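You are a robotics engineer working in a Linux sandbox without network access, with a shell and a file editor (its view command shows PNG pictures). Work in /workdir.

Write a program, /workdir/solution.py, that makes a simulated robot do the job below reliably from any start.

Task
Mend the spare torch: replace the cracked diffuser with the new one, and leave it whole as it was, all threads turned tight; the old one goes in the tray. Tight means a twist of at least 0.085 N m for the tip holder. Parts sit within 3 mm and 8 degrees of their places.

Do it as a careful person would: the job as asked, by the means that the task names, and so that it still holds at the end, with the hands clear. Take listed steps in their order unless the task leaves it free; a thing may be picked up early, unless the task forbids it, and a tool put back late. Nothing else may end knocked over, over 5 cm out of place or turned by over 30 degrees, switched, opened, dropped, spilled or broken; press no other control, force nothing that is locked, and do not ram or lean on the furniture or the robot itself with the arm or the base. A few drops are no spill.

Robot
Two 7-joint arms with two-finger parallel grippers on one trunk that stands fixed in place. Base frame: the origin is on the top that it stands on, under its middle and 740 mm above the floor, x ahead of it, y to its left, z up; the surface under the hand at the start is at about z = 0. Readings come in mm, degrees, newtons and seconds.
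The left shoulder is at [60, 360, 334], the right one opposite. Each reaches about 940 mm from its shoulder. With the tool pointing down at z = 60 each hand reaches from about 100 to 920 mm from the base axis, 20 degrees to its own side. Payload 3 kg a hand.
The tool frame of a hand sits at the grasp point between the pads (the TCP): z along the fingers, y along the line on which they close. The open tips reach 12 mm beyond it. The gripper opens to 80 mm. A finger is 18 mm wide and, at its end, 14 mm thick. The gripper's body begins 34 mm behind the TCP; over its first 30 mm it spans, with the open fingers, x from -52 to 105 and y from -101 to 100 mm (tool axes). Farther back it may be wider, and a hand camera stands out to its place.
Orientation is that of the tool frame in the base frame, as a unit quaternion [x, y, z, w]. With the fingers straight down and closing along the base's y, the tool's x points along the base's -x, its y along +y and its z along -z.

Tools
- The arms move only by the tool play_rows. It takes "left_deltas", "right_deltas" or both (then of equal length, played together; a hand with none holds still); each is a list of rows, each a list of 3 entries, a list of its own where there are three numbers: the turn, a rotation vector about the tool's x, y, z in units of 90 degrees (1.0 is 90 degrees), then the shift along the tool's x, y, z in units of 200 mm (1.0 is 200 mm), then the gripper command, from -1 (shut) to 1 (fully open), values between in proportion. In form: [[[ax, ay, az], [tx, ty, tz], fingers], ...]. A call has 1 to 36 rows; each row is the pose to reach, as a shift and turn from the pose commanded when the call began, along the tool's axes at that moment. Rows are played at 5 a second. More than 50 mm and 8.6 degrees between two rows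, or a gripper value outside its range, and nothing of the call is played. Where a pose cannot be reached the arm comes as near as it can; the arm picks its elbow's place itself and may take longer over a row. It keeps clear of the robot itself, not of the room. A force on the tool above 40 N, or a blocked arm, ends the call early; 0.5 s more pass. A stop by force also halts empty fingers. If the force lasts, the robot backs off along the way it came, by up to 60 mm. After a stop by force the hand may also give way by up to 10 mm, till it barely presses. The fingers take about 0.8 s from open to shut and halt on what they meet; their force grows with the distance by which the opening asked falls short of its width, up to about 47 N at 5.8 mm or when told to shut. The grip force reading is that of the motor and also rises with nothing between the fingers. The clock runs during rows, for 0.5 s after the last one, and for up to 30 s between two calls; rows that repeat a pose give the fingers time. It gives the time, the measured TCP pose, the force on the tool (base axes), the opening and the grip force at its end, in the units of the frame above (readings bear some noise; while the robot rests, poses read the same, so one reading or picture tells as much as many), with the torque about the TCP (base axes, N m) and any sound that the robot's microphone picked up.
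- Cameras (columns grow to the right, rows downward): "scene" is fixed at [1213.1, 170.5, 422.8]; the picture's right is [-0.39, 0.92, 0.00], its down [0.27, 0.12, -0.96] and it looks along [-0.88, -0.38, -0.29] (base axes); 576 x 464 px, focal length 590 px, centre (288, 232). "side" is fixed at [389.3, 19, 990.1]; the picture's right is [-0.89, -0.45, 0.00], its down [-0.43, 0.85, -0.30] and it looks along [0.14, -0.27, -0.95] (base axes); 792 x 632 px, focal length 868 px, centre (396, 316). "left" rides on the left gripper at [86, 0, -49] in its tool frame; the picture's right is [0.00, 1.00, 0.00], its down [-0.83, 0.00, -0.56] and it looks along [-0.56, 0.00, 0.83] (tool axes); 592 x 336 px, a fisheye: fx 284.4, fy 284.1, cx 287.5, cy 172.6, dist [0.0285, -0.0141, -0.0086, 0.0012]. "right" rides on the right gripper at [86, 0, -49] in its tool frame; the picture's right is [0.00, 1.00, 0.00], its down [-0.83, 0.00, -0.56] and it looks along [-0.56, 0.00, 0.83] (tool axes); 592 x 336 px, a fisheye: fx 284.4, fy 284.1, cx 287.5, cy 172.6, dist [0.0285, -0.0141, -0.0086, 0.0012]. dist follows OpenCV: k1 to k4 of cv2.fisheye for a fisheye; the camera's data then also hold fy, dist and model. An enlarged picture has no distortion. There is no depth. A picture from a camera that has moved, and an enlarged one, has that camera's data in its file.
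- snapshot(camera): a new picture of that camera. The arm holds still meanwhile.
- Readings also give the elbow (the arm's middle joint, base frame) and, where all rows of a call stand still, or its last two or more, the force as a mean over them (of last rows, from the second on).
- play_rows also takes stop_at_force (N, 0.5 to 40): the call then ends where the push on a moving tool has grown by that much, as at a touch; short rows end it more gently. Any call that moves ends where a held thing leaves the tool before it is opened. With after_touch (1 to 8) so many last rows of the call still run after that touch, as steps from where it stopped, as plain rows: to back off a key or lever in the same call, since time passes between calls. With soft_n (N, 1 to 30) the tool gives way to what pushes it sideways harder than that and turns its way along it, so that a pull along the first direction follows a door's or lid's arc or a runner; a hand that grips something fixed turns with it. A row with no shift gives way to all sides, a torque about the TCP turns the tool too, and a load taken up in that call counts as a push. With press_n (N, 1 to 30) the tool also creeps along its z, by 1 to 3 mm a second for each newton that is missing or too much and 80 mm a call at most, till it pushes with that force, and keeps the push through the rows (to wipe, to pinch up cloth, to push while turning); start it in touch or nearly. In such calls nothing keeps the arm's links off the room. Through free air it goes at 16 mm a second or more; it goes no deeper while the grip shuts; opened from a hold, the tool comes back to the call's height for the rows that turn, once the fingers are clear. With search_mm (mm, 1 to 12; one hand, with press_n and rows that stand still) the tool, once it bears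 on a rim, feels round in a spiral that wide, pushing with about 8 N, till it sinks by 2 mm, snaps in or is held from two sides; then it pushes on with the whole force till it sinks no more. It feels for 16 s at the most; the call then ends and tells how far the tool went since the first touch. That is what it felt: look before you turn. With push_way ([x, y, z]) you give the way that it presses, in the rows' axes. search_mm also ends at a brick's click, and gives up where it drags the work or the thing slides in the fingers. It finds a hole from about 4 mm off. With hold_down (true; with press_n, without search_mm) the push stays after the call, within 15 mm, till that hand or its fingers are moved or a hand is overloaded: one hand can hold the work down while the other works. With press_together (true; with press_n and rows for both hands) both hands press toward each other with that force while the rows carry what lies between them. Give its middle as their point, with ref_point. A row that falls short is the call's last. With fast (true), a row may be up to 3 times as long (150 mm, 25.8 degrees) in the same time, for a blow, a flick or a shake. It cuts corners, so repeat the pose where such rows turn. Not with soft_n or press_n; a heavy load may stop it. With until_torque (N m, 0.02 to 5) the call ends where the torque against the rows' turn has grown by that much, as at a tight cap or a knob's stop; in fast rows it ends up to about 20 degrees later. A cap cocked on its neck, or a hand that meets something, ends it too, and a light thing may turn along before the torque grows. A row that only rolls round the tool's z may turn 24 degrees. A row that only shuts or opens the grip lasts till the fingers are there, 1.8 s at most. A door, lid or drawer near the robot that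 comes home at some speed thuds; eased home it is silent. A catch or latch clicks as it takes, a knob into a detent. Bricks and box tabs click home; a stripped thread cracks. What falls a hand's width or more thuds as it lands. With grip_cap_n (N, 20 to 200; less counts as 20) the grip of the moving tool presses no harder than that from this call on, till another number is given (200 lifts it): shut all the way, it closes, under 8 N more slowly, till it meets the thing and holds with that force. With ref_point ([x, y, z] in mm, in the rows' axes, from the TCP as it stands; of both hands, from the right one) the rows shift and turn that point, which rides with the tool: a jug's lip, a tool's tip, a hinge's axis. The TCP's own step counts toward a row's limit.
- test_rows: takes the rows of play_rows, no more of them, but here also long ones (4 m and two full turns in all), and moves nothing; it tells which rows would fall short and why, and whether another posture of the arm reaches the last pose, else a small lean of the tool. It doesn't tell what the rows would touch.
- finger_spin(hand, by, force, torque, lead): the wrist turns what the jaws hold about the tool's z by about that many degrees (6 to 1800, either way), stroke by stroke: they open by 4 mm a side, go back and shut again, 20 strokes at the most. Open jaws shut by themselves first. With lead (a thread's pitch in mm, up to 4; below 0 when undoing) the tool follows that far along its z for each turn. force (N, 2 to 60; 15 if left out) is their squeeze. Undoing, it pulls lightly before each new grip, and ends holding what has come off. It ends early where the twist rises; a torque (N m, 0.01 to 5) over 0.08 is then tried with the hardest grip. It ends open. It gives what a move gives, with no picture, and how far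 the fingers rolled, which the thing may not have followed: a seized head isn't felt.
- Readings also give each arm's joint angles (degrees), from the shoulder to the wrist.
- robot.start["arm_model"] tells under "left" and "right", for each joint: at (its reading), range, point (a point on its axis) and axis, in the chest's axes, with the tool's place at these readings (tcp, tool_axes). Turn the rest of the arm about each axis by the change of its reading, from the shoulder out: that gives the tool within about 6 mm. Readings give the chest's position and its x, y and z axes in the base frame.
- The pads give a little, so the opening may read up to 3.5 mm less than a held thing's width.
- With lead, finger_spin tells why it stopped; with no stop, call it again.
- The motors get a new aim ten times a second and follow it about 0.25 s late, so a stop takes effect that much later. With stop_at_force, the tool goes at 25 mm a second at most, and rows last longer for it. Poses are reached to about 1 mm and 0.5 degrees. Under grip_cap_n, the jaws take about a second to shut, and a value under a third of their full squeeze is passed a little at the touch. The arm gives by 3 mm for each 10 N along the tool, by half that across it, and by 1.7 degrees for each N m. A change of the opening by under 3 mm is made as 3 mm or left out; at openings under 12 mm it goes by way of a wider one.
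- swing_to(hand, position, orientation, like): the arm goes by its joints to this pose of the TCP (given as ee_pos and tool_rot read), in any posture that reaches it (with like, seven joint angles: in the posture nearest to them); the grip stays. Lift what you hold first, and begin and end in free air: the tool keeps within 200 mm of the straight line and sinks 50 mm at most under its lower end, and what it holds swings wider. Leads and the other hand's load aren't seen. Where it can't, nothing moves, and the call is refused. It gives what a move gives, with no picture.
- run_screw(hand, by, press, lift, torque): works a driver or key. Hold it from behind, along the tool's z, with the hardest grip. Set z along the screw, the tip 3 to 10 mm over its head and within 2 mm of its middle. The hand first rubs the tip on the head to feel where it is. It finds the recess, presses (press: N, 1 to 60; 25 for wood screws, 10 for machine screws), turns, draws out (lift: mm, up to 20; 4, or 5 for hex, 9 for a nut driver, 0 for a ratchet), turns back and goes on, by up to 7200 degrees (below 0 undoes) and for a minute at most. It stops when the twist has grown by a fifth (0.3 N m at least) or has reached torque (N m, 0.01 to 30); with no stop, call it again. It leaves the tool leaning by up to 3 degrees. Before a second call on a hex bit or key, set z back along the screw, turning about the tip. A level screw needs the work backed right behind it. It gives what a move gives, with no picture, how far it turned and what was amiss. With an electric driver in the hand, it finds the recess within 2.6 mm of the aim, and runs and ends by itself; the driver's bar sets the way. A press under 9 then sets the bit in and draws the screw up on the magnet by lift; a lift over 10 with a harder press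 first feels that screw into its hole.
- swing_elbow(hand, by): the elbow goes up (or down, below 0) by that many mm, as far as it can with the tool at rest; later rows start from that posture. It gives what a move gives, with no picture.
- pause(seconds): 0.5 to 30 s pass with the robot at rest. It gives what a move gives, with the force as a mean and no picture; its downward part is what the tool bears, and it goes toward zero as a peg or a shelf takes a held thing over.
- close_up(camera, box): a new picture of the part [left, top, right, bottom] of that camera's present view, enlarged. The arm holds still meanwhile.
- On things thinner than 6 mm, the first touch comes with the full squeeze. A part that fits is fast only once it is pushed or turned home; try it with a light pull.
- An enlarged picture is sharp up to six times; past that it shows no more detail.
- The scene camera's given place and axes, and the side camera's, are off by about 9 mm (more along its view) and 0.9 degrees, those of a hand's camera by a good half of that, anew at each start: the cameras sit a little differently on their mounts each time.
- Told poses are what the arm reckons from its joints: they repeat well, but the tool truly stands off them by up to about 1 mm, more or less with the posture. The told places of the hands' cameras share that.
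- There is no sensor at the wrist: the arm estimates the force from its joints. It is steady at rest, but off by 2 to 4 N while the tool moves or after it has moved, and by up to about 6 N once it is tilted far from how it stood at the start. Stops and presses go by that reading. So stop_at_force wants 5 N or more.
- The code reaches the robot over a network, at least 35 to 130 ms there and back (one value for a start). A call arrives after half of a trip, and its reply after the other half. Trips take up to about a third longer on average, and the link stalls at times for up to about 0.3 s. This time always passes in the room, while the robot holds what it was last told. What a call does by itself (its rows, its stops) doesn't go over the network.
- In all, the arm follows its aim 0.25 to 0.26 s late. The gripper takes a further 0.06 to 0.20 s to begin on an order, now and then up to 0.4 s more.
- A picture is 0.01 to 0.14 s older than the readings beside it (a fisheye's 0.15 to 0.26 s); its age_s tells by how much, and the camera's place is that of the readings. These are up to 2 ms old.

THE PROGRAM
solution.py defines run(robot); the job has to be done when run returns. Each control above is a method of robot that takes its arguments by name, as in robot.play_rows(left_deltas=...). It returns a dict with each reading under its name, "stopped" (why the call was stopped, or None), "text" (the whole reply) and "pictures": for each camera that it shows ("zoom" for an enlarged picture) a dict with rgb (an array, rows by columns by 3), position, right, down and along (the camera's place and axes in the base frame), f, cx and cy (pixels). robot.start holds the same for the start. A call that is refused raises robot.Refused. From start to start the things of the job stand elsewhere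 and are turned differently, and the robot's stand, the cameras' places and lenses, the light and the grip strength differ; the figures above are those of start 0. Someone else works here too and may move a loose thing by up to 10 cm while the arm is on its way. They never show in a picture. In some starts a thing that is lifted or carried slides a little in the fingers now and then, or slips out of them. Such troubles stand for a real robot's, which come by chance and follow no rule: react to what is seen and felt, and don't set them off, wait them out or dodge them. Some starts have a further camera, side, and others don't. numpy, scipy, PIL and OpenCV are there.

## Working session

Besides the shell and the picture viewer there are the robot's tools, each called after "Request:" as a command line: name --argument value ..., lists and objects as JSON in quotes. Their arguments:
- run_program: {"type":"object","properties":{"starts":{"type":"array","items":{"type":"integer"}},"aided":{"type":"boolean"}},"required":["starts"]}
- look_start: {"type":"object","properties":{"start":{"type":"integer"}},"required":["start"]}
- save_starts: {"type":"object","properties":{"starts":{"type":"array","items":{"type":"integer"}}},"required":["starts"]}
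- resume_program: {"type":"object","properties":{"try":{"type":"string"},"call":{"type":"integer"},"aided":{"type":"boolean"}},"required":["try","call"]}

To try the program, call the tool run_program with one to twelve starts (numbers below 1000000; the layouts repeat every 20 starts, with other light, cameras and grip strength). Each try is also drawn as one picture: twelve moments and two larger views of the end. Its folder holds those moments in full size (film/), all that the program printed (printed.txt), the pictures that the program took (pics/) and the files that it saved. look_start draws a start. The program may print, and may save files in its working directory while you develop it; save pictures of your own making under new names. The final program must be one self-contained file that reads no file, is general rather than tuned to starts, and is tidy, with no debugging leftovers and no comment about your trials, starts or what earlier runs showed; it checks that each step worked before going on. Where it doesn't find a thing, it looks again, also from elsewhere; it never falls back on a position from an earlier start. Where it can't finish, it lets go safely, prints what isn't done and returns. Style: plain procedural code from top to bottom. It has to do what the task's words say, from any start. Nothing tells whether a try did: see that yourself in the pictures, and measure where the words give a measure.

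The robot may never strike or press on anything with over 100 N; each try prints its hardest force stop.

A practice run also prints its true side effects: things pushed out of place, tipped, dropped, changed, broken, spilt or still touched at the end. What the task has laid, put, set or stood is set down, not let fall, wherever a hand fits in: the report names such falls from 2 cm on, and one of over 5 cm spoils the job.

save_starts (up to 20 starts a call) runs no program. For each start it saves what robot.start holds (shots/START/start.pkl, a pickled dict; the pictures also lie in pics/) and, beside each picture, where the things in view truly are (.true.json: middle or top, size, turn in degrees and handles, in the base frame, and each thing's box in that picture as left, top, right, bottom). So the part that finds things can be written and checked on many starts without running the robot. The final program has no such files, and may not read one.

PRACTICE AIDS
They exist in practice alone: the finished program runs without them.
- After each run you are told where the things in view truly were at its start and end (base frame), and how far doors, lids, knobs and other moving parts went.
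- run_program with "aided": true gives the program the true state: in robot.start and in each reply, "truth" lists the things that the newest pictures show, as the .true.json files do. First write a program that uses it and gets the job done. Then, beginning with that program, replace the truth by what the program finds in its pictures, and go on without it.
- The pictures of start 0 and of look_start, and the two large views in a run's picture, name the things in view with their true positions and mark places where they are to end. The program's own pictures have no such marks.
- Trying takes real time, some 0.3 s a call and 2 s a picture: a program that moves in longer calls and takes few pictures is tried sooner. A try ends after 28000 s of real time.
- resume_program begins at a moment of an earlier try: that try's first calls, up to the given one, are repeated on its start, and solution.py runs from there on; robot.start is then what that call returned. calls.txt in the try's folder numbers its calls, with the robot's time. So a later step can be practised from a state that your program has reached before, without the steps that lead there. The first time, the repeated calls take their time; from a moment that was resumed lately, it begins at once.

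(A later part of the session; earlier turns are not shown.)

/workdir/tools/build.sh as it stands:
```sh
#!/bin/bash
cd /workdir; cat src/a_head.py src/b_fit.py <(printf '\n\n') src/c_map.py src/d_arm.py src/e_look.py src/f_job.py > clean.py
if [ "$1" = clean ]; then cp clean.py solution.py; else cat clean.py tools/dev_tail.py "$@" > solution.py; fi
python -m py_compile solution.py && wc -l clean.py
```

```bash
cd /workdir && cat src/d_arm.py src/e_look.py
```

```text
def attitude(yaw, tilt=0):
    return turn(yaw * UP) @ np.diag([-1., 1, -1]) @ turn([0, tilt, 0])


def note(reply):
    """Takes the readings from a reply, and notices when the held part has gone."""
    frame = Rotation.from_quat(reply['left_tool_rot']).as_matrix()
    joints = reply['left_joint angles']
    rough = joints[6] - joints[0] - joints[2]
    yaw = np.degrees(np.arctan2(-frame[0, 1], frame[1, 1]))
    arm.update(place=np.array(reply['left_ee_pos'], float), frame=frame, gap=reply['left_opening'],
               yaw=rough + (yaw - rough + 180) % 360 - 180,
               tilt=np.degrees(np.arctan2(frame[2, 0], -frame[2, 2])))
    arm['snapped'] |= 'snap' in reply['text']
    if arm['holds'] and arm['gap'] < 3:
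        part, arm['holds'] = arm['holds'], None
        world['poses'][part] = (arm['place'] * [1, 1, 0], np.eye(3))
        raise Setback(f"the {PARTS[part]['name']} slipped out of the fingers")
    return reply


def row(rotation=(0, 0, 0), shift=(0, 0, 0)):
    return [[float(a) / 90 for a in rotation], [float(a) / 200 for a in shift], arm['opening'] / 40 - 1]


def play(robot, rows, **options):
    return note(robot.play_rows(left_deltas=rows, **options))


def set_fingers(robot, opening, **options):
    arm['opening'] = float(opening)
    play(robot, [row()] * 2, **options)


def path_rows(place, yaw, tilt, shares):
    """Rows that go these shares of the way from the hand's pose to the given one."""
    rows = []
    for share in shares:
        frame = attitude(arm['yaw'] + share * (yaw - arm['yaw']), arm['tilt'] + share * (tilt - arm['tilt']))
        rotation = Rotation.from_matrix(arm['frame'].T @ frame).as_rotvec(degrees=True)
        rows.append(row(rotation, share * (place - arm['place']) @ arm['frame']))
    return rows


def move(robot, place, yaw=None, tilt=None, step=30, **options):
    """Goes straight to the pose. With stop_at_force it tells whether a touch ended the move."""
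    yaw = arm['yaw'] if yaw is None else yaw
    tilt = arm['tilt asked'] = arm['tilt asked'] if tilt is None else tilt
    while True:
        count = int(max(np.linalg.norm(place - arm['place']) / step,
                        (abs(yaw - arm['yaw']) + abs(tilt - arm['tilt'])) / 6.5)) + 1
        shares = np.arange(1, min(count, 26) + 1) / count
        goal = arm['place'] + shares[-1] * (place - arm['place'])
        reply = play(robot, path_rows(place, yaw, tilt, [*shares, shares[-1]]), **options)
        if reply['stopped'] and 'stop_at_force' in options:
            return True
        if reply['stopped'] or np.linalg.norm(goal - arm['place']) > 10:
            raise Setback('the hand did not get where it was sent')
        if count <= 26:
            return False


def lower(robot, place, beyond, step):
    """Feels its way down to so far beyond the place, and tells how far above the place it ended."""
    move(robot, place - beyond * UP, step=step, stop_at_force=7)
    if arm['place'][2] > place[2] + 4:
        move(robot, arm['place'] + 6 * UP)
        move(robot, place - beyond * UP, step=2, stop_at_force=8)
    return arm['place'][2] - place[2]


def reachable(robot, place, yaw, tilt):
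    """Whether a leaning hand gets to the pose; one that points straight down does."""
    if abs(tilt) < 12:
        return True
    rows = path_rows(place, yaw, tilt, np.linspace(0.1, 1, 10))
    return 'fall short' not in robot.test_rows(left_deltas=rows)['text']


def box_points(box, gap):
    """Points on the faces of a box."""
    ranges = [np.linspace(low, high, int((high - low) / gap) + 2) for low, high in box]
    points = np.array(list(itertools.product(*ranges)))
    return points[((points == points.min(0)) | (points == points.max(0))).any(1)]


@functools.cache
def hand_points(opening):
    half = opening / 2
    finger = np.vstack([box_points(((-9, 9), (half, half + 14), (-10, 12)), 6),
                        box_points(((-10, 10), (half + 10, half + 30), (-34, -16)), 8)])
    return np.vstack([finger, finger * [1, -1, 1]] + [box_points(box, 10) for box in HAND_BOXES])


def obstacles(without=None, torch=True):
    """Height maps of all that is in the way, widened by 0, 4, ... 20 mm."""
    heights = world['heights'].copy()
    if world['tray'] is not None:
        heights[within(world['tray'], GRID)] = TRAY_TOP
        heights[within(world['tray'], GRID, -5)] = TRAY_FLOOR
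    posts = [(world['torch'], 14, PARTS['holder']['over'])] if torch else []
    for part, pose in world['poses'].items():
        if pose is not None and part not in (without, arm['holds']) and (torch or not on_torch(pose)):
            radius, axis = PARTS[part]['radius'], pose[1][:, 2]
            for point in pose[0] + np.linspace(0, PARTS[part]['length'], 6)[:, None] * axis:
                posts.append((point[:2], radius + 1, point[2] + radius * np.hypot(*axis[:2])))
    for spot, radius, top in posts:
        near = np.linalg.norm(GRID - spot, axis=-1) <= radius
        heights[near] = np.maximum(heights[near], top)
    return np.array([cv2.dilate(heights + (heights > 0) * np.float32(margin / 2), disc(margin))
                     for margin in range(0, 21, 4)])


def clearance(maps, points):
    """How far (up to 20 mm) the points keep from the obstacles; below 0, how deep they cut in."""
    i, j = np.clip(((points[:, :2] - GRID[0, 0]) / CELL).round().astype(int), 0, np.array(GRID.shape[:2]) - 1).T
    depths = (maps[:, i, j] - points[:, 2]).max(1)
    return -depths[0] if depths[0] > 0 else 4.0 * ((depths <= 0).sum() - 1)


def yaw_choices(place, first=0, every=15):
    """The yaws first + n * every that the wrist can take above this place, the easiest first."""
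    middle = -np.degrees(np.arctan2(360 - place[1], place[0] - 60))
    yaws = first % every + np.arange(-360, 360, every)
    return sorted(yaws[abs(yaws - middle) <= 145], key=lambda yaw: abs(yaw + 90))


def travel(robot, place, yaw, tilt=0):
    """Goes up, across and down to the pose, as high as the things on the way ask for."""
    maps, points = obstacles(), hand_points(arm['gap'])
    if arm['holds']:
        foot, frame = arm['grip']
        size = (-PARTS[arm['holds']]['radius'], PARTS[arm['holds']]['radius'])
        points = np.vstack([points, foot + box_points((size, size, (-22, 20)), 8) @ frame.T])
    start = arm['place']
    for height in np.arange(max(start[2], place[2]), 520, 10):
        sweep = [points @ attitude(arm['yaw'] + share * (yaw - arm['yaw']),
                                   arm['tilt'] + share * (tilt - arm['tilt'])).T
                 + [*(start + share * (place - start))[:2], height] for share in np.linspace(0, 1, 25)]
        if clearance(maps, np.vstack(sweep)) >= 8:
            break
    if height > start[2] + 3:
        move(robot, np.array([*start[:2], height]), step=20)
    move(robot, np.array([*place[:2], height]), yaw, tilt)
    if clearance(maps, points @ attitude(yaw, tilt).T + place) < 4:
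        if move(robot, place, yaw, tilt, step=4, stop_at_force=8):
            raise Setback('the hand met something on its way down')
    elif height > place[2] + 1:
        move(robot, place, yaw, tilt, step=20)


def as_view(picture):
    """A picture with its camera's place and axes, corrected for how the camera really sits."""
    axes = np.array([picture['right'], picture['down'], picture['along']], float).T
    tool, mount = axes @ CAMERA_AXES.T, world['mount']
    return {'rgb': picture['rgb'], 'tool': tool, 'axes': turn(tool @ mount[3:]) @ axes,
            'eye': arm['place'] + tool @ (CAMERA_PLACE + mount[:3]),
            'focal': np.array([picture['f'], picture.get('fy', picture['f'])]),
            'centre': np.array([picture['cx'], picture['cy']]),
            'dist': picture['dist'] if picture.get('model') == 'fisheye' else None}


def snapshot(robot):
    note(robot.pause(seconds=0.5))
    return as_view(robot.snapshot(camera='left')['pictures']['left'])


def close_up(robot, point, reach):
    """An enlarged picture of what lies within reach of the point."""
    note(robot.pause(seconds=0.5))
    right, down, along = (arm['frame'] @ CAMERA_AXES).T
    wide = as_view({**robot.start['pictures']['left'], 'right': right, 'down': down, 'along': along})
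    half = wide['focal'][0] * reach / np.linalg.norm(point - wide['eye'])
    size = np.array(wide['rgb'].shape[1::-1])
    middle = np.clip(project(wide, point), 10, size - 10)
    box = [*np.maximum(middle - half, 0), *np.minimum(middle + half, size)]
    view = as_view(robot.close_up(camera='left', box=[float(edge) for edge in box])['pictures']['zoom'])
    view['pixels_per_mm'] = view['focal'][0] / ((point - view['eye']) @ view['axes'][:, 2])
    return view


def park_right_arm(robot):
    """Draws the right hand back and up, out of the left arm's way."""
    frame = Rotation.from_quat(robot.start['right_tool_rot']).as_matrix()
    shift = (np.array([330, -400, 480]) - robot.start['right_ee_pos']) @ frame
    count = int(np.linalg.norm(shift) / 35) + 1
    robot.play_rows(right_deltas=[[[0, 0, 0], (shift * k / count / 200).tolist(), 1] for k in range(1, count + 1)])


def look_for_torch(robot):
    """Looks over the table from high up, from one place after another, till the torch shows."""
    for x, y, yaw in ((450, 80, -90), (450, -80, -90), (620, 60, -90), (400, 200, 0), (500, -200, 0)):
        move(robot, np.array([x, y, 350.]), yaw, 0)
        found = find_torch(snapshot(robot))
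        if found:
            world['plate'], world['torch'] = found
            return
    raise Unfinished('the torch was not found')


def calibrate_camera(robot):
    """Sights the nozzle's mouth from several poses, and solves for the camera's mount and the torch."""
    length, seat = PARTS['nozzle']['length'], PARTS['nozzle']['seat']
    sightings = []
    for yaw, aside, height in ((-90, 0, 250), (-180, 0, 170), (-90, 0, 170), (0, 0, 170),
                               (-90, 40, 180), (-90, -40, 180), (-135, 0, 200), (-45, 0, 200)):
        foot = np.array([*world['torch'], seat])
        move(robot, foot + [aside, 0, height - seat], yaw, 0)
        span = 18 if sightings else 27
        view = close_up(robot, foot + length * UP, span + 14)
        (foot, frame), match = fit_part('mouth', [view], (foot, np.eye(3)), foot + length * UP,
                                        (span, span, 13.5, 0, 0, 0), (1, 1, 1, 1, 1, 0))
        if match > 0.75:
            top = foot + length * frame[:, 2]
            sightings.append((arm['place'], view['tool'], (top - view['eye']) @ view['tool'], frame[:, 2] @ view['tool']))
            world['torch'] = top[:2] if len(sightings) == 1 else world['torch']
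        if len(sightings) == 6:
            break
    if len(sightings) < 5:
        raise Unfinished('the nozzle could not be measured')

    def misses(guess):
        shift, skew, top = guess[:3], turn(guess[3:6]), [*guess[6:], seat + length]
        return np.concatenate([[*(place + tool @ (CAMERA_PLACE + shift + skew @ ray) - top), *(57 * tool @ skew @ axis)[:2]]
                               for place, tool, ray, axis in sightings] + [0.1 * guess[3:6]])

    solved = least_squares(misses, [0, 0, 0, 0, 0, 0, *world['torch']], loss='soft_l1', f_scale=0.5)
    if np.median(abs(solved.fun)) > 0.6:
        raise Unfinished('the sightings of the nozzle do not agree')
    world['mount'], world['torch'] = solved.x[:6], solved.x[6:]
    for part in ('nozzle', 'holder', 'old'):
        world['poses'][part] = (np.array([*world['torch'], PARTS[part]['seat']]), np.eye(3))


def overviews(robot, around):
    """Wide pictures of the table, each from another side."""
    for x, y, yaw in ((-30, 110, -90), (120, -20, -90), (-110, 0, 0), (60, 60, -180), (-120, -60, -90)):
        move(robot, np.array([*arm['place'][:2], max(arm['place'][2], 250)]))
        move(robot, np.array([around[0] + x, around[1] + y, 330]), yaw, 0)
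        yield snapshot(robot)


def survey(robot):
    """Maps the table, and finds the tray and the likeliest place of the new diffuser."""
    views = []
    for view in overviews(robot, world['torch']):
        views.append(view)
        world['plate'] = find_box(view, 'blue', PLATE_TOP, PLATE_SIZE) or world['plate']
        world['tray'] = find_box(view, 'red', 0.7 * TRAY_TOP, TRAY_SIZE) or world['tray']
        if len(views) > 1 and world['tray']:
            break
    else:
        raise Unfinished('the tray was not found')
    world['free'], world['heights'] = map_table(views, world['plate'], world['torch'], world['tray'])
    found = sorted((entry for view in views for entry in part_candidates(view, 'new', world['torch'])),
                   key=lambda entry: entry[0])
    if found:
        world['poses']['new'] = (np.array([*found[0][1], 0]), np.eye(3))


def on_torch(pose):
    return pose[0][2] > 45 and np.linalg.norm(pose[0][:2] - world['torch']) < 12


def standing(pose):
    return pose[1][2, 2] > 0.94


def middle_of(part, pose):
    return pose[0] + PARTS[part]['length'] / 2 * pose[1][:, 2]


def reversed_pose(part, pose):
    return pose[0] + PARTS[part]['length'] * pose[1][:, 2], pose[1] * [-1, 1, -1]


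def floor_at(spot):
    if within(world['tray'], spot, -3):
        return TRAY_FLOOR
    return PLATE_TOP if within(world['plate'], spot) else 0


def look_on_torch(robot, part):
    """The part's pose if it is on the torch, else None."""
    facts, spin = PARTS[part], part == 'holder'
    pose = (np.array([*world['torch'], facts['seat'] + 4.5]), np.eye(3))
    arm['opening'] = 2 * facts['radius'] + 18
    travel(robot, np.array([*world['torch'], 175 if part == 'nozzle' else 160]), -90)
    centre = middle_of(part, pose) + 15 * UP * (part == 'nozzle')
    view = close_up(robot, centre, 0.35 * facts['length'] + 16)
    upright, match = fit_part(part, [view], pose, centre, (0, 0, 7.5, 0, 0, 30 * spin), (0.1, 0.1, 1, 0, 0, spin))
    if match < 0.85:
        pose = (pose[0] + 6 * UP, pose[1])
        askew, other = fit_part(part, [view], pose, centre, (3, 3, 13.5, 8, 8, 30 * spin), (1, 1, 1, 1, 1, spin))
        if other > max(match + 0.1, GOOD_MATCH) and on_torch(askew) and askew[0][2] > facts['seat'] - 2:
            return askew
    return upright if match > GOOD_MATCH and upright[0][2] > facts['seat'] - 2 else None


def look_on_table(robot, part, spot):
    """The part's pose if it stands or lies near that spot, else None."""
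    facts, spin, floor = PARTS[part], part == 'holder', floor_at(spot)
    arm['opening'] = 2 * facts['radius'] + 18
    yaw = yaw_choices(spot)[0]
    travel(robot, np.array([*spot, 165]), yaw)
    pose = (np.array([*spot, floor]), np.eye(3))
    centre = middle_of(part, pose)
    views = [close_up(robot, centre, 0.4 * facts['length'] + 32)]
    upright, match = fit_part(part, views, pose, centre, (18, 18, 0, 0, 0, 30 * spin), (1, 1, 0, 0, 0, spin))
    if match > 0.75:
        return upright
    centre, frame = np.array([*spot, floor + facts['radius']]), turn([0, -90, 0])
    pose = (centre - facts['length'] / 2 * frame[:, 2], frame)
    lying, other = fit_part(part, views, pose, centre, (0, 15, 15, 180, 0, 0), (0.1, 1, 1, 1, 0.3, spin))
    if max(match, other) < 0.3:
        return None
    centre = middle_of(part, lying if other > match else upright)
    travel(robot, np.array([*centre[:2], 165]), yaw + 90)
    views.insert(0, close_up(robot, centre, 0.7 * facts['length'] + 15))
    spans = (4.5, 3, 0.35 * facts['length'], 0, 16, 30 * spin)
    fits = [fit_part(part, views, end, middle_of(part, end), spans, (1, 1, 1, 1, 1, spin))
            for end in (lying, reversed_pose(part, lying))]
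    fits.append(fit_part(part, views, upright, centre, (9, 9, 12, 0, 0, 30 * spin), (1, 1, 1, 0, 0, spin)))
    pose, match = max(fits, key=lambda fit: fit[1])
    return pose if match > GOOD_MATCH else None


def look_again(robot, part, pose):
    """The part's pose on the table, measured anew from close by."""
    centre = middle_of(part, pose)
    view = close_up(robot, centre + 15 * UP * (part == 'nozzle' and standing(pose)), 0.4 * PARTS[part]['length'] + 18)
    if standing(pose):
        pose, match = fit_part(part, [view], pose, centre, (6, 6, 0, 0, 0, 0), (1, 1, 0, 0, 0, part == 'holder'))
    else:
        match = fit_part(part, [view], pose, centre, (0,) * 6, (0.1,) * 6)[1] + 0.15
    if match < GOOD_MATCH:
        raise Setback(f"the {PARTS[part]['name']} is no longer where it was")
    return pose


def sightings_of(robot, part):
    """Looks for the part: where it was last, then at all that resembles it from several sides."""
    last = world['poses'][part]
    near = world['torch'] if last is None else middle_of(part, last)[:2]
    by_torch = np.linalg.norm(near - world['torch']) < 30
    if last is not None:
        yield look_on_torch(robot, part) if by_torch else look_on_table(robot, part, near)
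    world['poses'][part] = None
    known = [middle_of(other, pose)[:2] for other, pose in world['poses'].items()
             if pose is not None and not on_torch(pose)]
    for view in overviews(robot, world['torch']):
        spots = [spot for rank, spot in part_candidates(view, part, near) if rank < 650
                 and all(np.linalg.norm(spot - other) > 15 for other in known)]
        for spot in spots[:3]:
            yield look_on_table(robot, part, spot)
    yield look_on_torch(robot, part)


def locate(robot, part):
    for pose in sightings_of(robot, part):
        if pose is not None:
            world['poses'][part] = pose
            return pose
    raise Unfinished(f"the {PARTS[part]['name']} was not found")


def look_in_hand(robot):
    """Measures how the held part sits in the fingers, and tells how far its foot has moved."""
    part, (foot, frame) = arm['holds'], arm['grip']
    length, spin = PARTS[part]['length'], part == 'holder'
    view = close_up(robot, arm['place'] + arm['frame'] @ (foot + min(0.4 * length, 30) * frame[:, 2]), 0.4 * length + 22)
    tool, place = view['tool'], arm['place']
    pose = (place + tool @ foot, tool @ frame)
    slide = min(0.55 * length, 27)
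    best, match = fit_part(part, [view], pose, place, (0, 1.5, slide, 0, 0, 30 * spin), (0.1, 1, 1, 0.2, 0, spin))
    if match < 0.8:
        turned, other = fit_part(part, [view], pose, place, (4.5, 0, slide, 0, 32, 16 * spin), (1, 1, 1, 0.3, 1, spin))
        if other > match + 0.08:
            best, match = turned, other
    if match < 0.4:
        return np.inf
    arm['grip'] = ((best[0] - place) @ tool, tool.T @ best[1])
    return np.linalg.norm(arm['grip'][0] - foot)
```

```bash
cd /workdir && cat src/f_job.py
```

```text
def held_pose():
    foot, frame = arm['grip']
    return arm['place'] + arm['frame'] @ foot, arm['frame'] @ frame


def lean_in_hand(axis):
    """The hand's tilt that stands a part with this axis (in tool axes) upright."""
    return np.degrees(np.arctan2(axis[0], -axis[2]))


def off_the_floor(place, tilt):
    """The place, raised as far as the finger tips need at that tilt."""
    fingers = 12 * np.cos(np.radians(tilt)) + 9 * abs(np.sin(np.radians(tilt)))
    return np.array([*place[:2], max(place[2], floor_at(place[:2]) + fingers + 1.5)])


def grasp_choices(part, pose):
    """Ways to take the part, each as (cost, width, place, yaw, tilt, pose once gripped).

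    Where there is little room the hand may lean, or close askew on a lying part, which turns it square.
    """
    facts, choices = PARTS[part], []
    if standing(pose):
        place = pose[0] + facts['grips'][0] * pose[1][:, 2]
        flats = np.degrees(np.arctan2(pose[1][1, 0], pose[1][0, 0]))
        yaws = yaw_choices(place, flats, 60) if part == 'holder' else yaw_choices(place)
        for yaw, tilt in itertools.product(yaws, (0,) if on_torch(pose) else (0, -15, 20, 40)):
            cost = 0.02 * abs(yaw + 90) + (14 + 0.1 * abs(tilt)) * (tilt != 0)
            choices.append((cost, 2 * facts['radius'], off_the_floor(place, tilt), yaw, tilt, pose))
        return choices
    ends = (pose, reversed_pose(part, pose)) if part in ('old', 'new') else (pose,)
    for (foot, frame), tilt, skew in itertools.product(ends, (40, 30, 20, 0, -10, -20), (0, -20, 20, -40, 40)):
        axis, level = frame[:, 2], unit(frame[:, 2] * [1, 1, 0])
        middle = foot + facts['grips'][1] * axis
        place = off_the_floor(middle, tilt)
        place -= (place - middle) @ axis / (level @ axis) * level
        swing = turn(skew * UP)
        width = (2 * facts['radius'] + 26 * abs(swing[0, 1])) / swing[0, 0]
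        heading = np.degrees(np.arctan2(axis[1], axis[0])) + skew + 180 * (tilt <= 0)
        for yaw in yaw_choices(place, heading, 360):
            lean = tilt if part == 'old' else lean_in_hand(swing @ axis @ attitude(yaw, tilt))
            cost = 0.2 * abs(lean) + (12 + 0.2 * abs(skew)) * (skew != 0)
            choices.append((cost, width, place, yaw, tilt, (middle + swing @ (foot - middle), swing @ frame)))
    return choices


def plan_grasps(part, pose):
    """The grasps as (cost, opening, place, yaw, tilt, pose once gripped), the roomiest untried one first."""
    maps, plans = obstacles(without=part, torch=not on_torch(pose)), []
    for (cost, width, place, yaw, tilt, gripped), spare in itertools.product(grasp_choices(part, pose), (18, 8)):
        opening = min(round(width + spare), 80)
        room = clearance(maps, hand_points(opening) @ attitude(yaw, tilt).T + place + 0.1 * UP)
        tries = sum(np.linalg.norm([*place, yaw, tilt] - tried) < 8 for tried in world['tried'])
        cost += 20 * tries - min(room, 16) + 40 * (room < 0) - 0.7 * spare
        plans.append((cost, opening, place, yaw, tilt, gripped))
    return sorted(plans, key=lambda plan: plan[0])


def reach_for(robot, part, pose):
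    """Brings the open fingers round the part, with a last look on the way. Gives its pose once gripped."""
    for _ in range(4):
        plan = next((plan for plan in plan_grasps(part, pose)[:20] if reachable(robot, *plan[2:5])), None)
        if plan is None:
            raise Unfinished(f"the {PARTS[part]['name']} is out of reach")
        _, arm['opening'], place, yaw, tilt, gripped = plan
        top = max(pose[0][2], pose[0][2] + PARTS[part]['length'] * pose[1][2, 2]) + 25 * (not standing(pose))
        try:
            travel(robot, np.array([*place[:2], top + 28]), yaw, tilt)
        except Setback:
            world['tried'].append(np.array([*place, yaw, tilt]))
            raise
        if on_torch(pose):
            break
        seen = look_again(robot, part, pose)
        moved, pose = np.linalg.norm(middle_of(part, seen) - middle_of(part, pose)), seen
        world['poses'][part] = pose
        if moved < 1.2:
            gripped = pose if standing(pose) else gripped
            break
    if lower(robot, place, 0, 4) > 4:
        world['tried'].append(np.array([*place, yaw, tilt]))
        raise Setback(f"the fingers met something on the way to the {PARTS[part]['name']}")
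    return gripped


def take_hold(robot, part, pose):
    """Shuts the fingers on the part, checks its width, and notes how it sits between them."""
    facts = PARTS[part]
    set_fingers(robot, 0, grip_cap_n=facts['squeeze'])
    if not -4.5 < arm['gap'] - 2 * facts['radius'] < 1.5:
        raise Setback(f"the fingers did not close on the {facts['name']}")
    foot, axis = (pose[0] - arm['place']) @ arm['frame'], pose[1][:, 2] @ arm['frame']
    arm['grip'] = (foot * [1, 0, 1], turn([0, 180 - lean_in_hand(axis), 0]))
    arm['holds'], arm['snapped'] = part, False


def release(robot):
    """Eases the push, opens the fingers and rises clear of the part."""
    part, pose = arm['holds'], held_pose()
    arm['holds'], world['poses'][part] = None, pose
    play(robot, [row(shift=1.5 * UP @ arm['frame'])])
    set_fingers(robot, arm['gap'] + 16)
    move(robot, np.array([*arm['place'][:2], max(arm['place'][2], pose[0][2] + PARTS[part]['length']) + 25]), step=8)


def unscrew(robot):
    """Turns the tip holder till it is off its thread and still held."""
    for _ in range(6):
        reply = note(robot.finger_spin(hand='left', by=-1800, force=30, lead=-THREAD_LEAD))
        if 'come off' in str(reply['stopped']):
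            return np.array([*world['torch'], arm['place'][2] - PARTS['holder']['grips'][0]]), np.eye(3)
    raise Setback('the tip holder did not come off its thread')


def pick_up(robot, part, pose):
    """Takes the part from where it is, and lifts it clear."""
    pose = reach_for(robot, part, pose)
    if part == 'holder' and on_torch(pose):
        pose = unscrew(robot)
    take_hold(robot, part, pose)
    rise = max(PARTS[part]['over'] + 28 - pose[0][2], 10) if on_torch(pose) else 28
    move(robot, arm['place'] + rise * UP, step=6)
    look_in_hand(robot)


def parking_spot(part):
    """Free mat near the torch, with room for the hand to work round this part and the others."""
    room = distance_to(~world['free'])
    from_torch = np.linalg.norm(GRID - world['torch'], axis=-1)
    score = np.minimum(room, 75) - 0.25 * from_torch - 500 * ((room < 35) | (from_torch < 80))
    others = [(middle_of(other, pose)[:2], 145 if 'nozzle' in (part, other) else 80)
              for other, pose in world['poses'].items() if other != part and pose is not None and not on_torch(pose)]
    others += [(world['tray'][0], 145)] + [(spot, 60) for spot in world['blocked']]
    for spot, distance in others:
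        score -= 2 * np.maximum(distance - np.linalg.norm(GRID - spot, axis=-1), 0)
    return GRID.reshape(-1, 2)[score.argmax()]


def tray_middle(robot):
    """Looks at the tray from above, and follows it if it has been moved."""
    for height in (130, 300, 130, 380, 130):
        spot = world['tray'][0]
        travel(robot, np.array([*spot, height]), yaw_choices(spot)[0])
        tray = find_box(snapshot(robot), 'red', 0.7 * TRAY_TOP, TRAY_SIZE)
        world['tray'] = tray or world['tray']
        if tray and np.linalg.norm(tray[0] - spot) < 12:
            return tray[0]
    raise Unfinished('the tray was not found again')


def plan_set_down(spot):
    """The hand's pose that rests the held part squarely on the spot, as far as the hand has room."""
    part, (foot, frame) = arm['holds'], arm['grip']
    radius, length = PARTS[part]['radius'], PARTS[part]['length']
    rim = radius * turn(np.arange(0, 360, 30)[:, None] * UP)[:, :, 0]
    body = foot + np.vstack([rim, rim + length * UP]) @ frame.T
    points = hand_points(arm['gap'] + 16)
    lean = (lean_in_hand(frame[:, 2]) + 45) % 90 - 45
    for tilt in np.linspace(lean * (abs(lean) > 2), 0, 4):
        part_depth, hand_depth = (-(cloud @ attitude(0, tilt)[2]).min() for cloud in (body, points))
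        if hand_depth < part_depth + 1.5:
            break
    maps, plans = obstacles(), []
    for yaw in yaw_choices(spot):
        frame = attitude(yaw, tilt)
        place = np.array([*(spot - (frame @ body.mean(0))[:2]), floor_at(spot) + max(part_depth, hand_depth)])
        room = clearance(maps, points @ frame.T + place + 1.5 * UP * (floor_at(spot) > 0) + 0.1 * UP)
        plans.append((0.02 * abs(yaw + 90) - min(room, 16), place, yaw))
    return (*min(plans, key=lambda plan: plan[0])[1:], tilt)


def set_down(robot, spot):
    """Carries the held part to the spot, lowers it till it rests there, and lets go."""
    for _ in range(4):
        place, yaw, tilt = plan_set_down(spot)
        travel(robot, place + 28 * UP, yaw, tilt)
        if look_in_hand(robot) < 2:
            break
    if lower(robot, place, 6, 2) > 5 and len(world['blocked']) < 3:
        look_in_hand(robot)
        if arm['place'][2] > plan_set_down(spot)[0][2] + 5:
            world['blocked'].append(spot)
            raise Setback('something is in the way of setting the part down')
    world['blocked'].clear()
    release(robot)


def plan_insertion(robot):
    """The hand's pose that holds the part upright where it first rests on the torch."""
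    facts, (foot, frame) = PARTS[arm['holds']], arm['grip']
    lean = lean_in_hand(frame[:, 2])
    tilt = lean * (abs(lean) > 1.5)
    maps, points, plans = obstacles(torch=False), hand_points(arm['gap'] + 16), []
    for yaw in yaw_choices(world['torch']):
        place = np.array([*world['torch'], facts['rest']]) - attitude(yaw, tilt) @ foot
        room = clearance(maps, points @ attitude(yaw, tilt).T + place)
        easiest = -90 if tilt < 25 else 15
        plans.append((0.05 * abs(yaw - easiest) - min(room, 16) + 30 * (room < 0), place, yaw))
    for _, place, yaw in sorted(plans, key=lambda plan: plan[0]):
        if reachable(robot, place, yaw, tilt):
            return place, yaw, tilt
    raise Unfinished(f"the {facts['name']} cannot be held upright over the torch")


def insert(robot):
    """Carries the held part over the torch and lowers it till it rests on its axis."""
    part = arm['holds']
    facts = PARTS[part]
    depth = facts['over'] - facts['rest']
    for _ in range(4):
        place, yaw, tilt = plan_insertion(robot)
        travel(robot, place + (depth + 28) * UP, yaw, tilt)
        if look_in_hand(robot) < 1:
            break
    move(robot, place + (depth + 6) * UP, yaw, tilt, step=8)
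    for attempt in range(4):
        move(robot, place - 3 * UP, yaw, tilt, step=2 if part == 'nozzle' else 1.5, stop_at_force=7)
        if arm['place'][2] < place[2] + 2 and (attempt or part != 'holder'):
            break
        play(robot, [row()] * 3, press_n=8, search_mm=4, push_way=(-UP @ arm['frame']).tolist())
        place[:2] = arm['place'][:2]
        if arm['place'][2] < place[2] + 2:
            break
    look_in_hand(robot)
    foot = held_pose()[0]
    if foot[2] > facts['rest'] + (2 if part == 'holder' else 8) or np.linalg.norm(foot[:2] - world['torch']) > 4:
        raise Setback(f"the {facts['name']} did not go onto the torch")


def push_home(robot):
    """Pushes the held nozzle down, harder step by step, and tells whether it snapped in or bore a firm push."""
    start, depth, force = arm['place'][2], 0, 0
    while not arm['snapped'] and force < 26 and depth < 24:
        reply = play(robot, [row(shift=(0, 0, 2))])
        if reply['stopped']:
            return True
        depth, force = depth + 2, np.linalg.norm(reply['left_wrist_force'])
    play(robot, [row(shift=(0, 0, start - arm['place'][2] - depth))] * 2)
    return arm['snapped'] or force >= 26


def screw_down(robot):
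    """Turns the tip holder down its thread till it bears on the diffuser."""
    if arm['holds']:
        world['poses']['holder'], arm['holds'] = held_pose(), None
    for _ in range(3):
        if note(robot.finger_spin(hand='left', by=1800, force=30, lead=THREAD_LEAD, torque=0.15))['stopped']:
            break
    set_fingers(robot, 32)
    move(robot, arm['place'] + 45 * UP, step=8)


def tighten(robot, pose):
    """Turns the seated tip holder by its flats till its corners pry the jaws apart.

    That takes well over the twist asked for, and the capped grip keeps it from stripping the thread.
    """
    reach_for(robot, 'holder', pose)
    set_fingers(robot, 0, grip_cap_n=40)
    narrowest, tight = arm['gap'], False
    for _ in range(22):
        play(robot, [row(rotation=(0, 0, 4))] * 2)
        narrowest = min(narrowest, arm['gap'])
        tight = 12 < narrowest < 14.3 and arm['gap'] > narrowest + 0.5
        if tight:
            break
    set_fingers(robot, 32)
    move(robot, arm['place'] + 45 * UP, step=8)
    return tight


def recover(robot, setback):
    """After a setback: opens fingers that hold nothing, and rises clear."""
    print(f'Setback: {setback}.')
    try:
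        note(robot.pause(seconds=1))
        if arm['holds']:
            move(robot, arm['place'] + 30 * UP, step=6)
            look_in_hand(robot)
            return
    except Setback as further:
        print(f'Setback: {further}.')
    if not arm['holds']:
        set_fingers(robot, max(arm['opening'], arm['gap'] + 10 * (arm['opening'] == 0)))
        play(robot, [row(shift=d * UP @ arm['frame']) for d in range(6, 37, 6)])


def take_off(robot, part):
    """Gets the part off the torch: the cracked diffuser into the tray, the others onto the mat."""
    laid = False
    for attempt in range(10):
        try:
            if not arm['holds']:
                pose = locate(robot, part)
                in_tray = within(world['tray'], middle_of(part, pose)[:2], -6) and (laid or attempt > 5)
                if not on_torch(pose) and (in_tray or part != 'old'):
                    return
                laid = False
                pick_up(robot, part, pose)
            set_down(robot, tray_middle(robot) if part == 'old' else parking_spot(part))
            laid = True
        except Setback as setback:
            recover(robot, setback)
    raise Unfinished(f"the {PARTS[part]['name']} could not be taken off and set down")


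def put_on(robot, part):
    """Gets the part onto the torch and home: the diffuser seated, the holder tight, the nozzle snapped."""
    facts, fast, stuck, misses = PARTS[part], False, 0, 0
    for _ in range(16):
        try:
            if arm['holds'] and misses > 1:
                set_down(robot, parking_spot(part))
            if arm['holds']:
                insert(robot)
            else:
                pose, misses = locate(robot, part), 0
                height = pose[0][2] if on_torch(pose) and pose[1][2, 2] > 0.99 else np.inf
                seated = height < facts['seat'] + (1.2 if part == 'holder' else 2.4)
                if seated and (fast or part == 'new'):
                    return
                if seated and part == 'holder':
                    fast = tighten(robot, pose)
                    continue
                if part != 'new' and height < facts['rest'] + 2.5 and stuck < 2:
                    stuck += 1
                    take_hold(robot, part, reach_for(robot, part, pose))
                else:
                    stuck, fast = 0, False
                    pick_up(robot, part, pose)
                    insert(robot)
            square = abs(arm['tilt asked']) < 4 and abs(arm['grip'][0][2] - facts['grips'][0]) < 4
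            if part == 'holder' and square:
                screw_down(robot)
                continue
            if part == 'nozzle':
                fast = arm['snapped'] or square and push_home(robot)
            release(robot)
        except Setback as setback:
            misses += 1
            recover(robot, setback)
    raise Unfinished(f"the {facts['name']} could not be put on")


def stand_clear(robot):
    """Sets down whatever is still held, and lifts the open hand well above the work."""
    for _ in range(5):
        try:
            if arm['holds']:
                set_down(robot, parking_spot(arm['holds']))
            set_fingers(robot, max(arm['gap'] + 16, 32) if arm['gap'] < 60 else 80)
            move(robot, np.array([*arm['place'][:2], max(arm['place'][2], 300)]), step=15)
            return
        except Setback as setback:
            recover(robot, setback)


def run(robot):
    arm.update({'holds': None, 'grip': None, 'opening': 80.0, 'tilt asked': 0, 'snapped': False})
    world.update(mount=np.zeros(6), tray=None, poses=dict.fromkeys(('nozzle', 'holder', 'old', 'new')), blocked=[], tried=[])
    note(robot.start)
    steps = [('find the torch', look_for_torch), ('measure the torch', calibrate_camera), ('survey the table', survey),
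             ('find the new diffuser', locate, 'new'),
             ('pull off the gas nozzle', take_off, 'nozzle'), ('unscrew the tip holder', take_off, 'holder'),
             ('lay the cracked diffuser in the tray', take_off, 'old'), ('seat the new diffuser', put_on, 'new'),
             ('screw the tip holder tight', put_on, 'holder'), ('snap the gas nozzle on', put_on, 'nozzle')]
    try:
        park_right_arm(robot)
        while steps:
            _, action, *parts = steps[0]
            action(robot, *parts)
            steps.pop(0)
    except (Unfinished, Setback, robot.Refused) as trouble:
        print(f'Stopped: {trouble}.')
    try:
        stand_clear(robot)
    except robot.Refused as trouble:
        print(f'The hand could not be drawn back: {trouble}')
    print('Not done: ' + ', '.join(step[0] for step in steps) + '.' if steps else 'The torch is mended.')
```

```bash
cd /workdir && cat tools/dev_tail.py tools/x_drop.py tools/lg.sh && tools/build.sh
```

```text
# ---------------- development hooks ----------------
import pickle, time as _time, traceback
np.set_printoptions(precision=2, suppress=True, linewidth=220)
_log=open('log.txt','w'); _n={'pic':0,'call':0,'t':0,'truth':{}}
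def _say(*a): print(*a,file=_log,flush=True)
class _Proxy:
    def __init__(s,r): s._r=r; s.start=r.start; s.Refused=r.Refused
    def __getattr__(s,name):
        f=getattr(s._r,name)
        def call(**kw):
            if '_HOOK' in globals(): _HOOK(s._r,name,kw)
            r=f(**kw); _n['call']+=1
            for t in r.get('truth',[]): _n['truth'][t['name']]=t
            o={k:v for k,v in kw.items() if 'deltas' not in k and k not in('hand','box','camera')}
            extra=[l for l in r['text'].split('\n') if l and not l.startswith(('left_','right_','t:','chest','left joints allow','stops so far','stopped in','right joints allow'))]
            if 'left_ee_pos' in r and name!='pause':
                R=Rotation.from_quat(r['left_tool_rot']).as_matrix(); _n['t']=r['t']
                _say(f"  #{_n['call']} {name} t={r['t']} p={r['left_ee_pos']} yaw={np.degrees(np.arctan2(-R[0,1],R[1,1])):.1f} z={R[:2,2]*57.3} F={r['left_wrist_force']} Tz={r['left_wrist_torque'][2]} o={r['left_opening']} g={r['left_finger_force']} q={np.array(r['left_joint angles']).round().astype(int).tolist()}",o or '',str(r['stopped'] or '')[:110],[e[:160] for e in extra] or '')
            elif name=='test_rows': _say('  test',r['text'][:400].replace('\n',' | '))
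            elif name=='pause' and extra: _say('  pause',extra)
            return r
        return call
def _trace(name):
    f=globals()[name]
    def g(*a,**k):
        _say(f"> {name}",[x for x in a[1:] if isinstance(x,str)],f"t={_n['t']} call={_n['call']}")
        r=f(*a,**k)
        if name in('locate',): _say('< locate',a[1],r[0],r[1][:,2])
        if name=='look_in_hand': _say('< in hand',arm['grip'][0],'lean %.1f moved %.1f'%(lean_in_hand(arm['grip'][1][:,2]),r))
        if name=='calibrate_camera': _say('< mount',world['mount'],world['torch'])
        if name=='tighten': _say('< tight',r)
        if name=='survey': pickle.dump(world,open('world.pkl','wb'))
        return r
    globals()[name]=g
for _f in 'locate look_in_hand calibrate_camera survey pick_up set_down insert push_home screw_down tighten recover take_off put_on release'.split(): _trace(_f)
_fit=fit_part
def fit_part(part,views,pose,pivot,spans,freedom):
    t=_time.process_time(); r=_fit(part,views,pose,pivot,spans,freedom); _n['pic']+=1
    v=views[0]; im=v['rgb'].copy(); P,N,vis=outline(part,r[0][0][None],r[0][1][None],v['eye'])
    for u in project(v,P[0][vis[0]]):
        if abs(u).max()<5000: cv2.circle(im,(int(u[0]*16),int(u[1]*16)),24,(0,255,255),-1,cv2.LINE_AA,4)
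    cv2.imwrite(f"f{_n['pic']:03d}_{part}.jpg",im[...,::-1])
    pickle.dump((part,[{**w,'rgb':cv2.imencode('.png',w['rgb'])[1]} for w in views],pose,pivot,spans,freedom,r),open(f"f{_n['pic']:03d}_{part}.pkl",'wb'))
    _say(f"   fit{_n['pic']:03d} {part} {tuple(spans)} -> {r[0][0]} ax {r[0][1][:2,2]*57.3} spin {np.degrees(np.arctan2(r[0][1][1,0],r[0][1][0,0]))%60:.1f} match {r[1]:.2f} ({_time.process_time()-t:.1f}s)")
    return r
_snap=snapshot
def snapshot(robot):
    v=_snap(robot); _n['pic']+=1; pickle.dump(v,open(f"f{_n['pic']:03d}_wide.pkl",'wb')); cv2.imwrite(f"f{_n['pic']:03d}_wide.jpg",v['rgb'][...,::-1]); _say(f"   wide{_n['pic']:03d}"); return v
_run=run
def run(robot):
    try: _run(_Proxy(robot))
    except Exception: _say(traceback.format_exc()); raise

_D={'rng':None,'stage':None,'n':0,'plan':{}}
_DROP_P={'take_off':0.3,'put_on':0.6}
for _f in ('take_off','put_on'):
    def _mk(name,f):
        def g(robot,part):
            if _D['rng'] is None: _D['rng']=np.random.default_rng(int(abs(robot.start['left_ee_pos'][0]*10+robot.start['pictures']['left']['rgb'].sum())))
            rng=_D['rng']; _D['n']=0; _D['at']=int(rng.integers(0,3 if name=='put_on' else 3)) if rng.random()<_DROP_P[name] else None
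            return f(robot,part)
        return g
    globals()[_f]=_mk(_f,globals()[_f])
def _HOOK(r,name,kw):
    if name=='play_rows' and arm.get('holds') and _D.get('at') is not None and 'left_deltas' in kw and len(kw)==1:
        rows=kw['left_deltas']
        if np.linalg.norm(rows[-1][1])*200<8: return
        if _D['n']==_D['at']:
            k=int(_D['rng'].integers(len(rows)//2 if _D['n']==0 else 0,len(rows))); last=rows[k]
            op=(arm['gap']+9)/40-1
            kw['left_deltas']=rows[:k+1]+[[last[0],last[1],op]]*3+[[last[0],last[1],-1]]*5
            _D['at']=None; _say(f"  PRACTICE DROP of {arm['holds']} call {_D['n']} row {k}/{len(rows)}"); print('practice drop',arm['holds'])
        _D['n']+=1
#!/bin/bash
# lg.sh run from-pattern count
awk -v pat="$2" '$0~pat{f=1} f' /workdir/runs/$1/log.txt | sed 's/ q=\[[^]]*\]//; s/.push_way.: \[[^]]*\]//; s/; the commanded pose[^[]*//; s/ (left hand)//; s/the force on the tool changed by as much as was asked/TOUCH/; s/play_rows //; s/ Tz=[^ ]*//; s/{.stop_at_force.: \(.\)}/saf\1/' | cut -c1-${4:-210} | head -${3:-60}
1120 clean.py
```

Request:
run_program --starts '[14,15,16,17,18,19,8,4]'

```text
start 14: the program ran to its end; ended at 677 s after 251 calls; force stops 0; side effects: none; picture: runs/017_start14/film.png
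truly, at the start (base frame, mm): diffuser middle [338.0, -78.0, 12.0], turned -106.0 degrees; tip holder middle [425.0, -90.0, 116.0], turned -180.0 degrees; gas nozzle middle [425.0, -90.0, 96.0], turned -180.0 degrees; scrap tray top [655.0, -40.0, 4.0], turned -180.0 degrees; leaflet middle [463.0, -426.0, 133.0], turned -168.0 degrees; wax tin middle [800.0, -180.0, 10.0], turned 180.0 degrees; tray middle [655.0, -40.0, 12.0], turned -180.0 degrees
truly, at the end (base frame, mm): diffuser middle [425.0, -90.0, 84.0], turned -11.0 degrees; tip holder middle [425.0, -90.0, 116.0], turned 154.0 degrees; gas nozzle middle [425.0, -90.0, 97.0], turned -1.0 degrees; cracked diffuser middle [654.0, -40.0, 16.0], turned 0.0 degrees; scrap tray top [655.0, -40.0, 4.0], turned 180.0 degrees; tray middle [655.0, -40.0, 12.0], turned 180.0 degrees; leaflet middle [463.0, -426.0, 133.0], turned -168.0 degrees
Setback: the new diffuser is no longer where it was.
The torch is mended.

start 15: the program ran to its end; ended at 618 s after 226 calls; force stops 0; side effects: none; picture: runs/017_start15/film.png
truly, at the start (base frame, mm): diffuser middle [340.0, -126.0, 12.0], turned 117.0 degrees; tip holder middle [425.0, -140.0, 116.0], turned -180.0 degrees; gas nozzle middle [425.0, -140.0, 96.0], turned -180.0 degrees; scrap tray top [655.0, -90.0, 4.0], turned -180.0 degrees; leaflet middle [521.0, -346.0, 133.0], turned -178.0 degrees
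truly, at the end (base frame, mm): diffuser middle [425.0, -140.0, 84.0], turned 72.0 degrees; tip holder middle [425.0, -140.0, 116.0], turned -27.0 degrees; gas nozzle middle [425.0, -140.0, 97.0], turned 0.0 degrees; cracked diffuser middle [655.0, -90.0, 16.0], turned 0.0 degrees; scrap tray top [655.0, -90.0, 4.0], turned 180.0 degrees; leaflet middle [521.0, -346.0, 133.0], turned -178.0 degrees; tray middle [655.0, -90.0, 12.0], turned 180.0 degrees
The torch is mended.

start 16: the program ran to its end; ended at 576 s after 219 calls; force stops 0; side effects: none; picture: runs/017_start16/film.png
truly, at the start (base frame, mm): diffuser middle [373.0, -150.0, 12.0], turned 174.0 degrees; tip holder middle [425.0, -90.0, 116.0], turned -180.0 degrees; gas nozzle middle [425.0, -90.0, 96.0], turned -180.0 degrees; scrap tray top [655.0, -40.0, 4.0], turned -180.0 degrees; leaflet middle [413.0, -384.0, 133.0], turned -170.0 degrees; tray middle [655.0, -40.0, 12.0], turned -180.0 degrees
truly, at the end (base frame, mm): diffuser middle [426.0, -90.0, 84.0], turned 68.0 degrees; tip holder middle [425.0, -90.0, 116.0], turned 155.0 degrees; gas nozzle middle [425.0, -91.0, 96.0], turned -179.0 degrees; cracked diffuser middle [654.0, -40.0, 16.0], turned -180.0 degrees; scrap tray top [655.0, -40.0, 4.0], turned -180.0 degrees; leaflet middle [413.0, -384.0, 133.0], turned -170.0 degrees; tray middle [655.0, -40.0, 12.0], turned -180.0 degrees
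The torch is mended.

start 17: the program ran to its end; ended at 602 s after 234 calls; force stops 0; side effects: none; picture: runs/017_start17/film.png
truly, at the start (base frame, mm): diffuser middle [270.0, -4.0, 12.0], turned -123.0 degrees; tip holder middle [425.0, -90.0, 116.0], turned -180.0 degrees; gas nozzle middle [425.0, -90.0, 96.0], turned -180.0 degrees; scrap tray top [655.0, -40.0, 4.0], turned -180.0 degrees; leaflet middle [411.0, -342.0, 133.0], turned 175.0 degrees; tray middle [655.0, -40.0, 12.0], turned -180.0 degrees
truly, at the end (base frame, mm): diffuser middle [425.0, -90.0, 84.0], turned -123.0 degrees; tip holder middle [425.0, -90.0, 116.0], turned 145.0 degrees; gas nozzle middle [425.0, -91.0, 96.0], turned 174.0 degrees; cracked diffuser middle [655.0, -40.0, 16.0], turned 180.0 degrees; scrap tray top [655.0, -40.0, 4.0], turned 180.0 degrees; leaflet middle [411.0, -342.0, 133.0], turned 175.0 degrees; tray middle [655.0, -40.0, 12.0], turned 180.0 degrees
The torch is mended.

start 18: the program ran to its end; ended at 605 s after 236 calls; force stops 0; side effects: none; picture: runs/017_start18/film.png
truly, at the start (base frame, mm): diffuser middle [585.0, -30.0, 12.0], turned 171.0 degrees; tip holder middle [425.0, -190.0, 116.0], turned -180.0 degrees; gas nozzle middle [425.0, -190.0, 96.0], turned -180.0 degrees; scrap tray top [655.0, -140.0, 4.0], turned -180.0 degrees; leaflet middle [444.0, -506.0, 133.0], turned -176.0 degrees; tray middle [655.0, -140.0, 12.0], turned -180.0 degrees; ladybird middle [799.0, -93.0, 10.0], turned -100.0 degrees; mouse middle [802.0, -189.0, 11.0], turned -95.0 degrees
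truly, at the end (base frame, mm): diffuser middle [425.0, -190.0, 84.0], turned 117.0 degrees; tip holder middle [425.0, -190.0, 116.0], turned 155.0 degrees; gas nozzle middle [425.0, -191.0, 96.0], turned -180.0 degrees; cracked diffuser middle [655.0, -139.0, 16.0], turned -180.0 degrees; scrap tray top [655.0, -140.0, 4.0], turned -180.0 degrees; tray middle [655.0, -140.0, 12.0], turned -180.0 degrees; leaflet middle [444.0, -506.0, 133.0], turned -176.0 degrees
Setback: the new diffuser is no longer where it was.
The torch is mended.

start 19: the program ran to its end; ended at 601 s after 220 calls; force stops 0; side effects: none; picture: runs/017_start19/film.png
truly, at the start (base frame, mm): diffuser middle [304.0, -95.0, 12.0], turned -133.0 degrees; tip holder middle [475.0, -40.0, 116.0], turned -180.0 degrees; gas nozzle middle [475.0, -40.0, 96.0], turned -180.0 degrees; scrap tray top [705.0, 10.0, 4.0], turned -180.0 degrees; leaflet middle [569.0, -282.0, 133.0], turned 178.0 degrees; tray middle [705.0, 10.0, 12.0], turned -180.0 degrees; wax tin middle [850.0, -130.0, 10.0], turned -180.0 degrees
truly, at the end (base frame, mm): diffuser middle [475.0, -39.0, 84.0], turned -140.0 degrees; tip holder middle [475.0, -40.0, 116.0], turned 153.0 degrees; gas nozzle middle [475.0, -40.0, 96.0], turned 180.0 degrees; cracked diffuser middle [704.0, 12.0, 16.0], turned -179.0 degrees; scrap tray top [705.0, 10.0, 4.0], turned -180.0 degrees; leaflet middle [569.0, -282.0, 133.0], turned 178.0 degrees; tray middle [705.0, 10.0, 12.0], turned -180.0 degrees
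The torch is mended.

start 8: the program ran to its end; ended at 614 s after 250 calls; force stops 0; side effects: none; picture: runs/017_start8/film.png
truly, at the start (base frame, mm): diffuser middle [436.0, 35.0, 12.0], turned 149.0 degrees; tip holder middle [425.0, -40.0, 116.0], turned -180.0 degrees; gas nozzle middle [425.0, -40.0, 96.0], turned -180.0 degrees; scrap tray top [655.0, 10.0, 4.0], turned -180.0 degrees; leaflet middle [483.0, -330.0, 133.0], turned 168.0 degrees; tray middle [655.0, 10.0, 12.0], turned -180.0 degrees; wax tin middle [800.0, -130.0, 10.0], turned 180.0 degrees; ladybird middle [799.0, 56.0, 10.0], turned -100.0 degrees; mouse middle [802.0, -39.0, 11.0], turned -95.0 degrees; candleholder middle [890.0, -130.0, 10.0], turned -170.0 degrees
truly, at the end (base frame, mm): diffuser middle [425.0, -40.0, 84.0], turned 163.0 degrees; tip holder middle [425.0, -40.0, 116.0], turned 155.0 degrees; gas nozzle middle [425.0, -40.0, 96.0], turned 165.0 degrees; cracked diffuser middle [654.0, 12.0, 16.0], turned -180.0 degrees; scrap tray top [655.0, 10.0, 4.0], turned 180.0 degrees; leaflet middle [483.0, -330.0, 133.0], turned 168.0 degrees; tray middle [655.0, 10.0, 12.0], turned 180.0 degrees
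Setback: the gas nozzle slipped out of the fingers.
The torch is mended.

start 4: the program ran to its end; ended at 589 s after 213 calls; force stops 0; side effects: none; picture: runs/017_start4/film.png
truly, at the start (base frame, mm): diffuser middle [435.0, -167.0, 12.0], turned -71.0 degrees; tip holder middle [425.0, -90.0, 116.0], turned -180.0 degrees; gas nozzle middle [425.0, -90.0, 96.0], turned -180.0 degrees; scrap tray top [655.0, -40.0, 4.0], turned -180.0 degrees; leaflet middle [522.0, -354.0, 133.0], turned 163.0 degrees; tray middle [655.0, -40.0, 12.0], turned -180.0 degrees; ladybird middle [799.0, 7.0, 10.0], turned -100.0 degrees
truly, at the end (base frame, mm): diffuser middle [426.0, -90.0, 84.0], turned -42.0 degrees; tip holder middle [425.0, -90.0, 116.0], turned -22.0 degrees; gas nozzle middle [425.0, -90.0, 97.0], turned 180.0 degrees; cracked diffuser middle [654.0, -38.0, 16.0], turned -180.0 degrees; scrap tray top [655.0, -40.0, 4.0], turned -180.0 degrees; leaflet middle [522.0, -354.0, 133.0], turned 163.0 degrees; tray middle [655.0, -40.0, 12.0], turned -180.0 degrees
The torch is mended.
```

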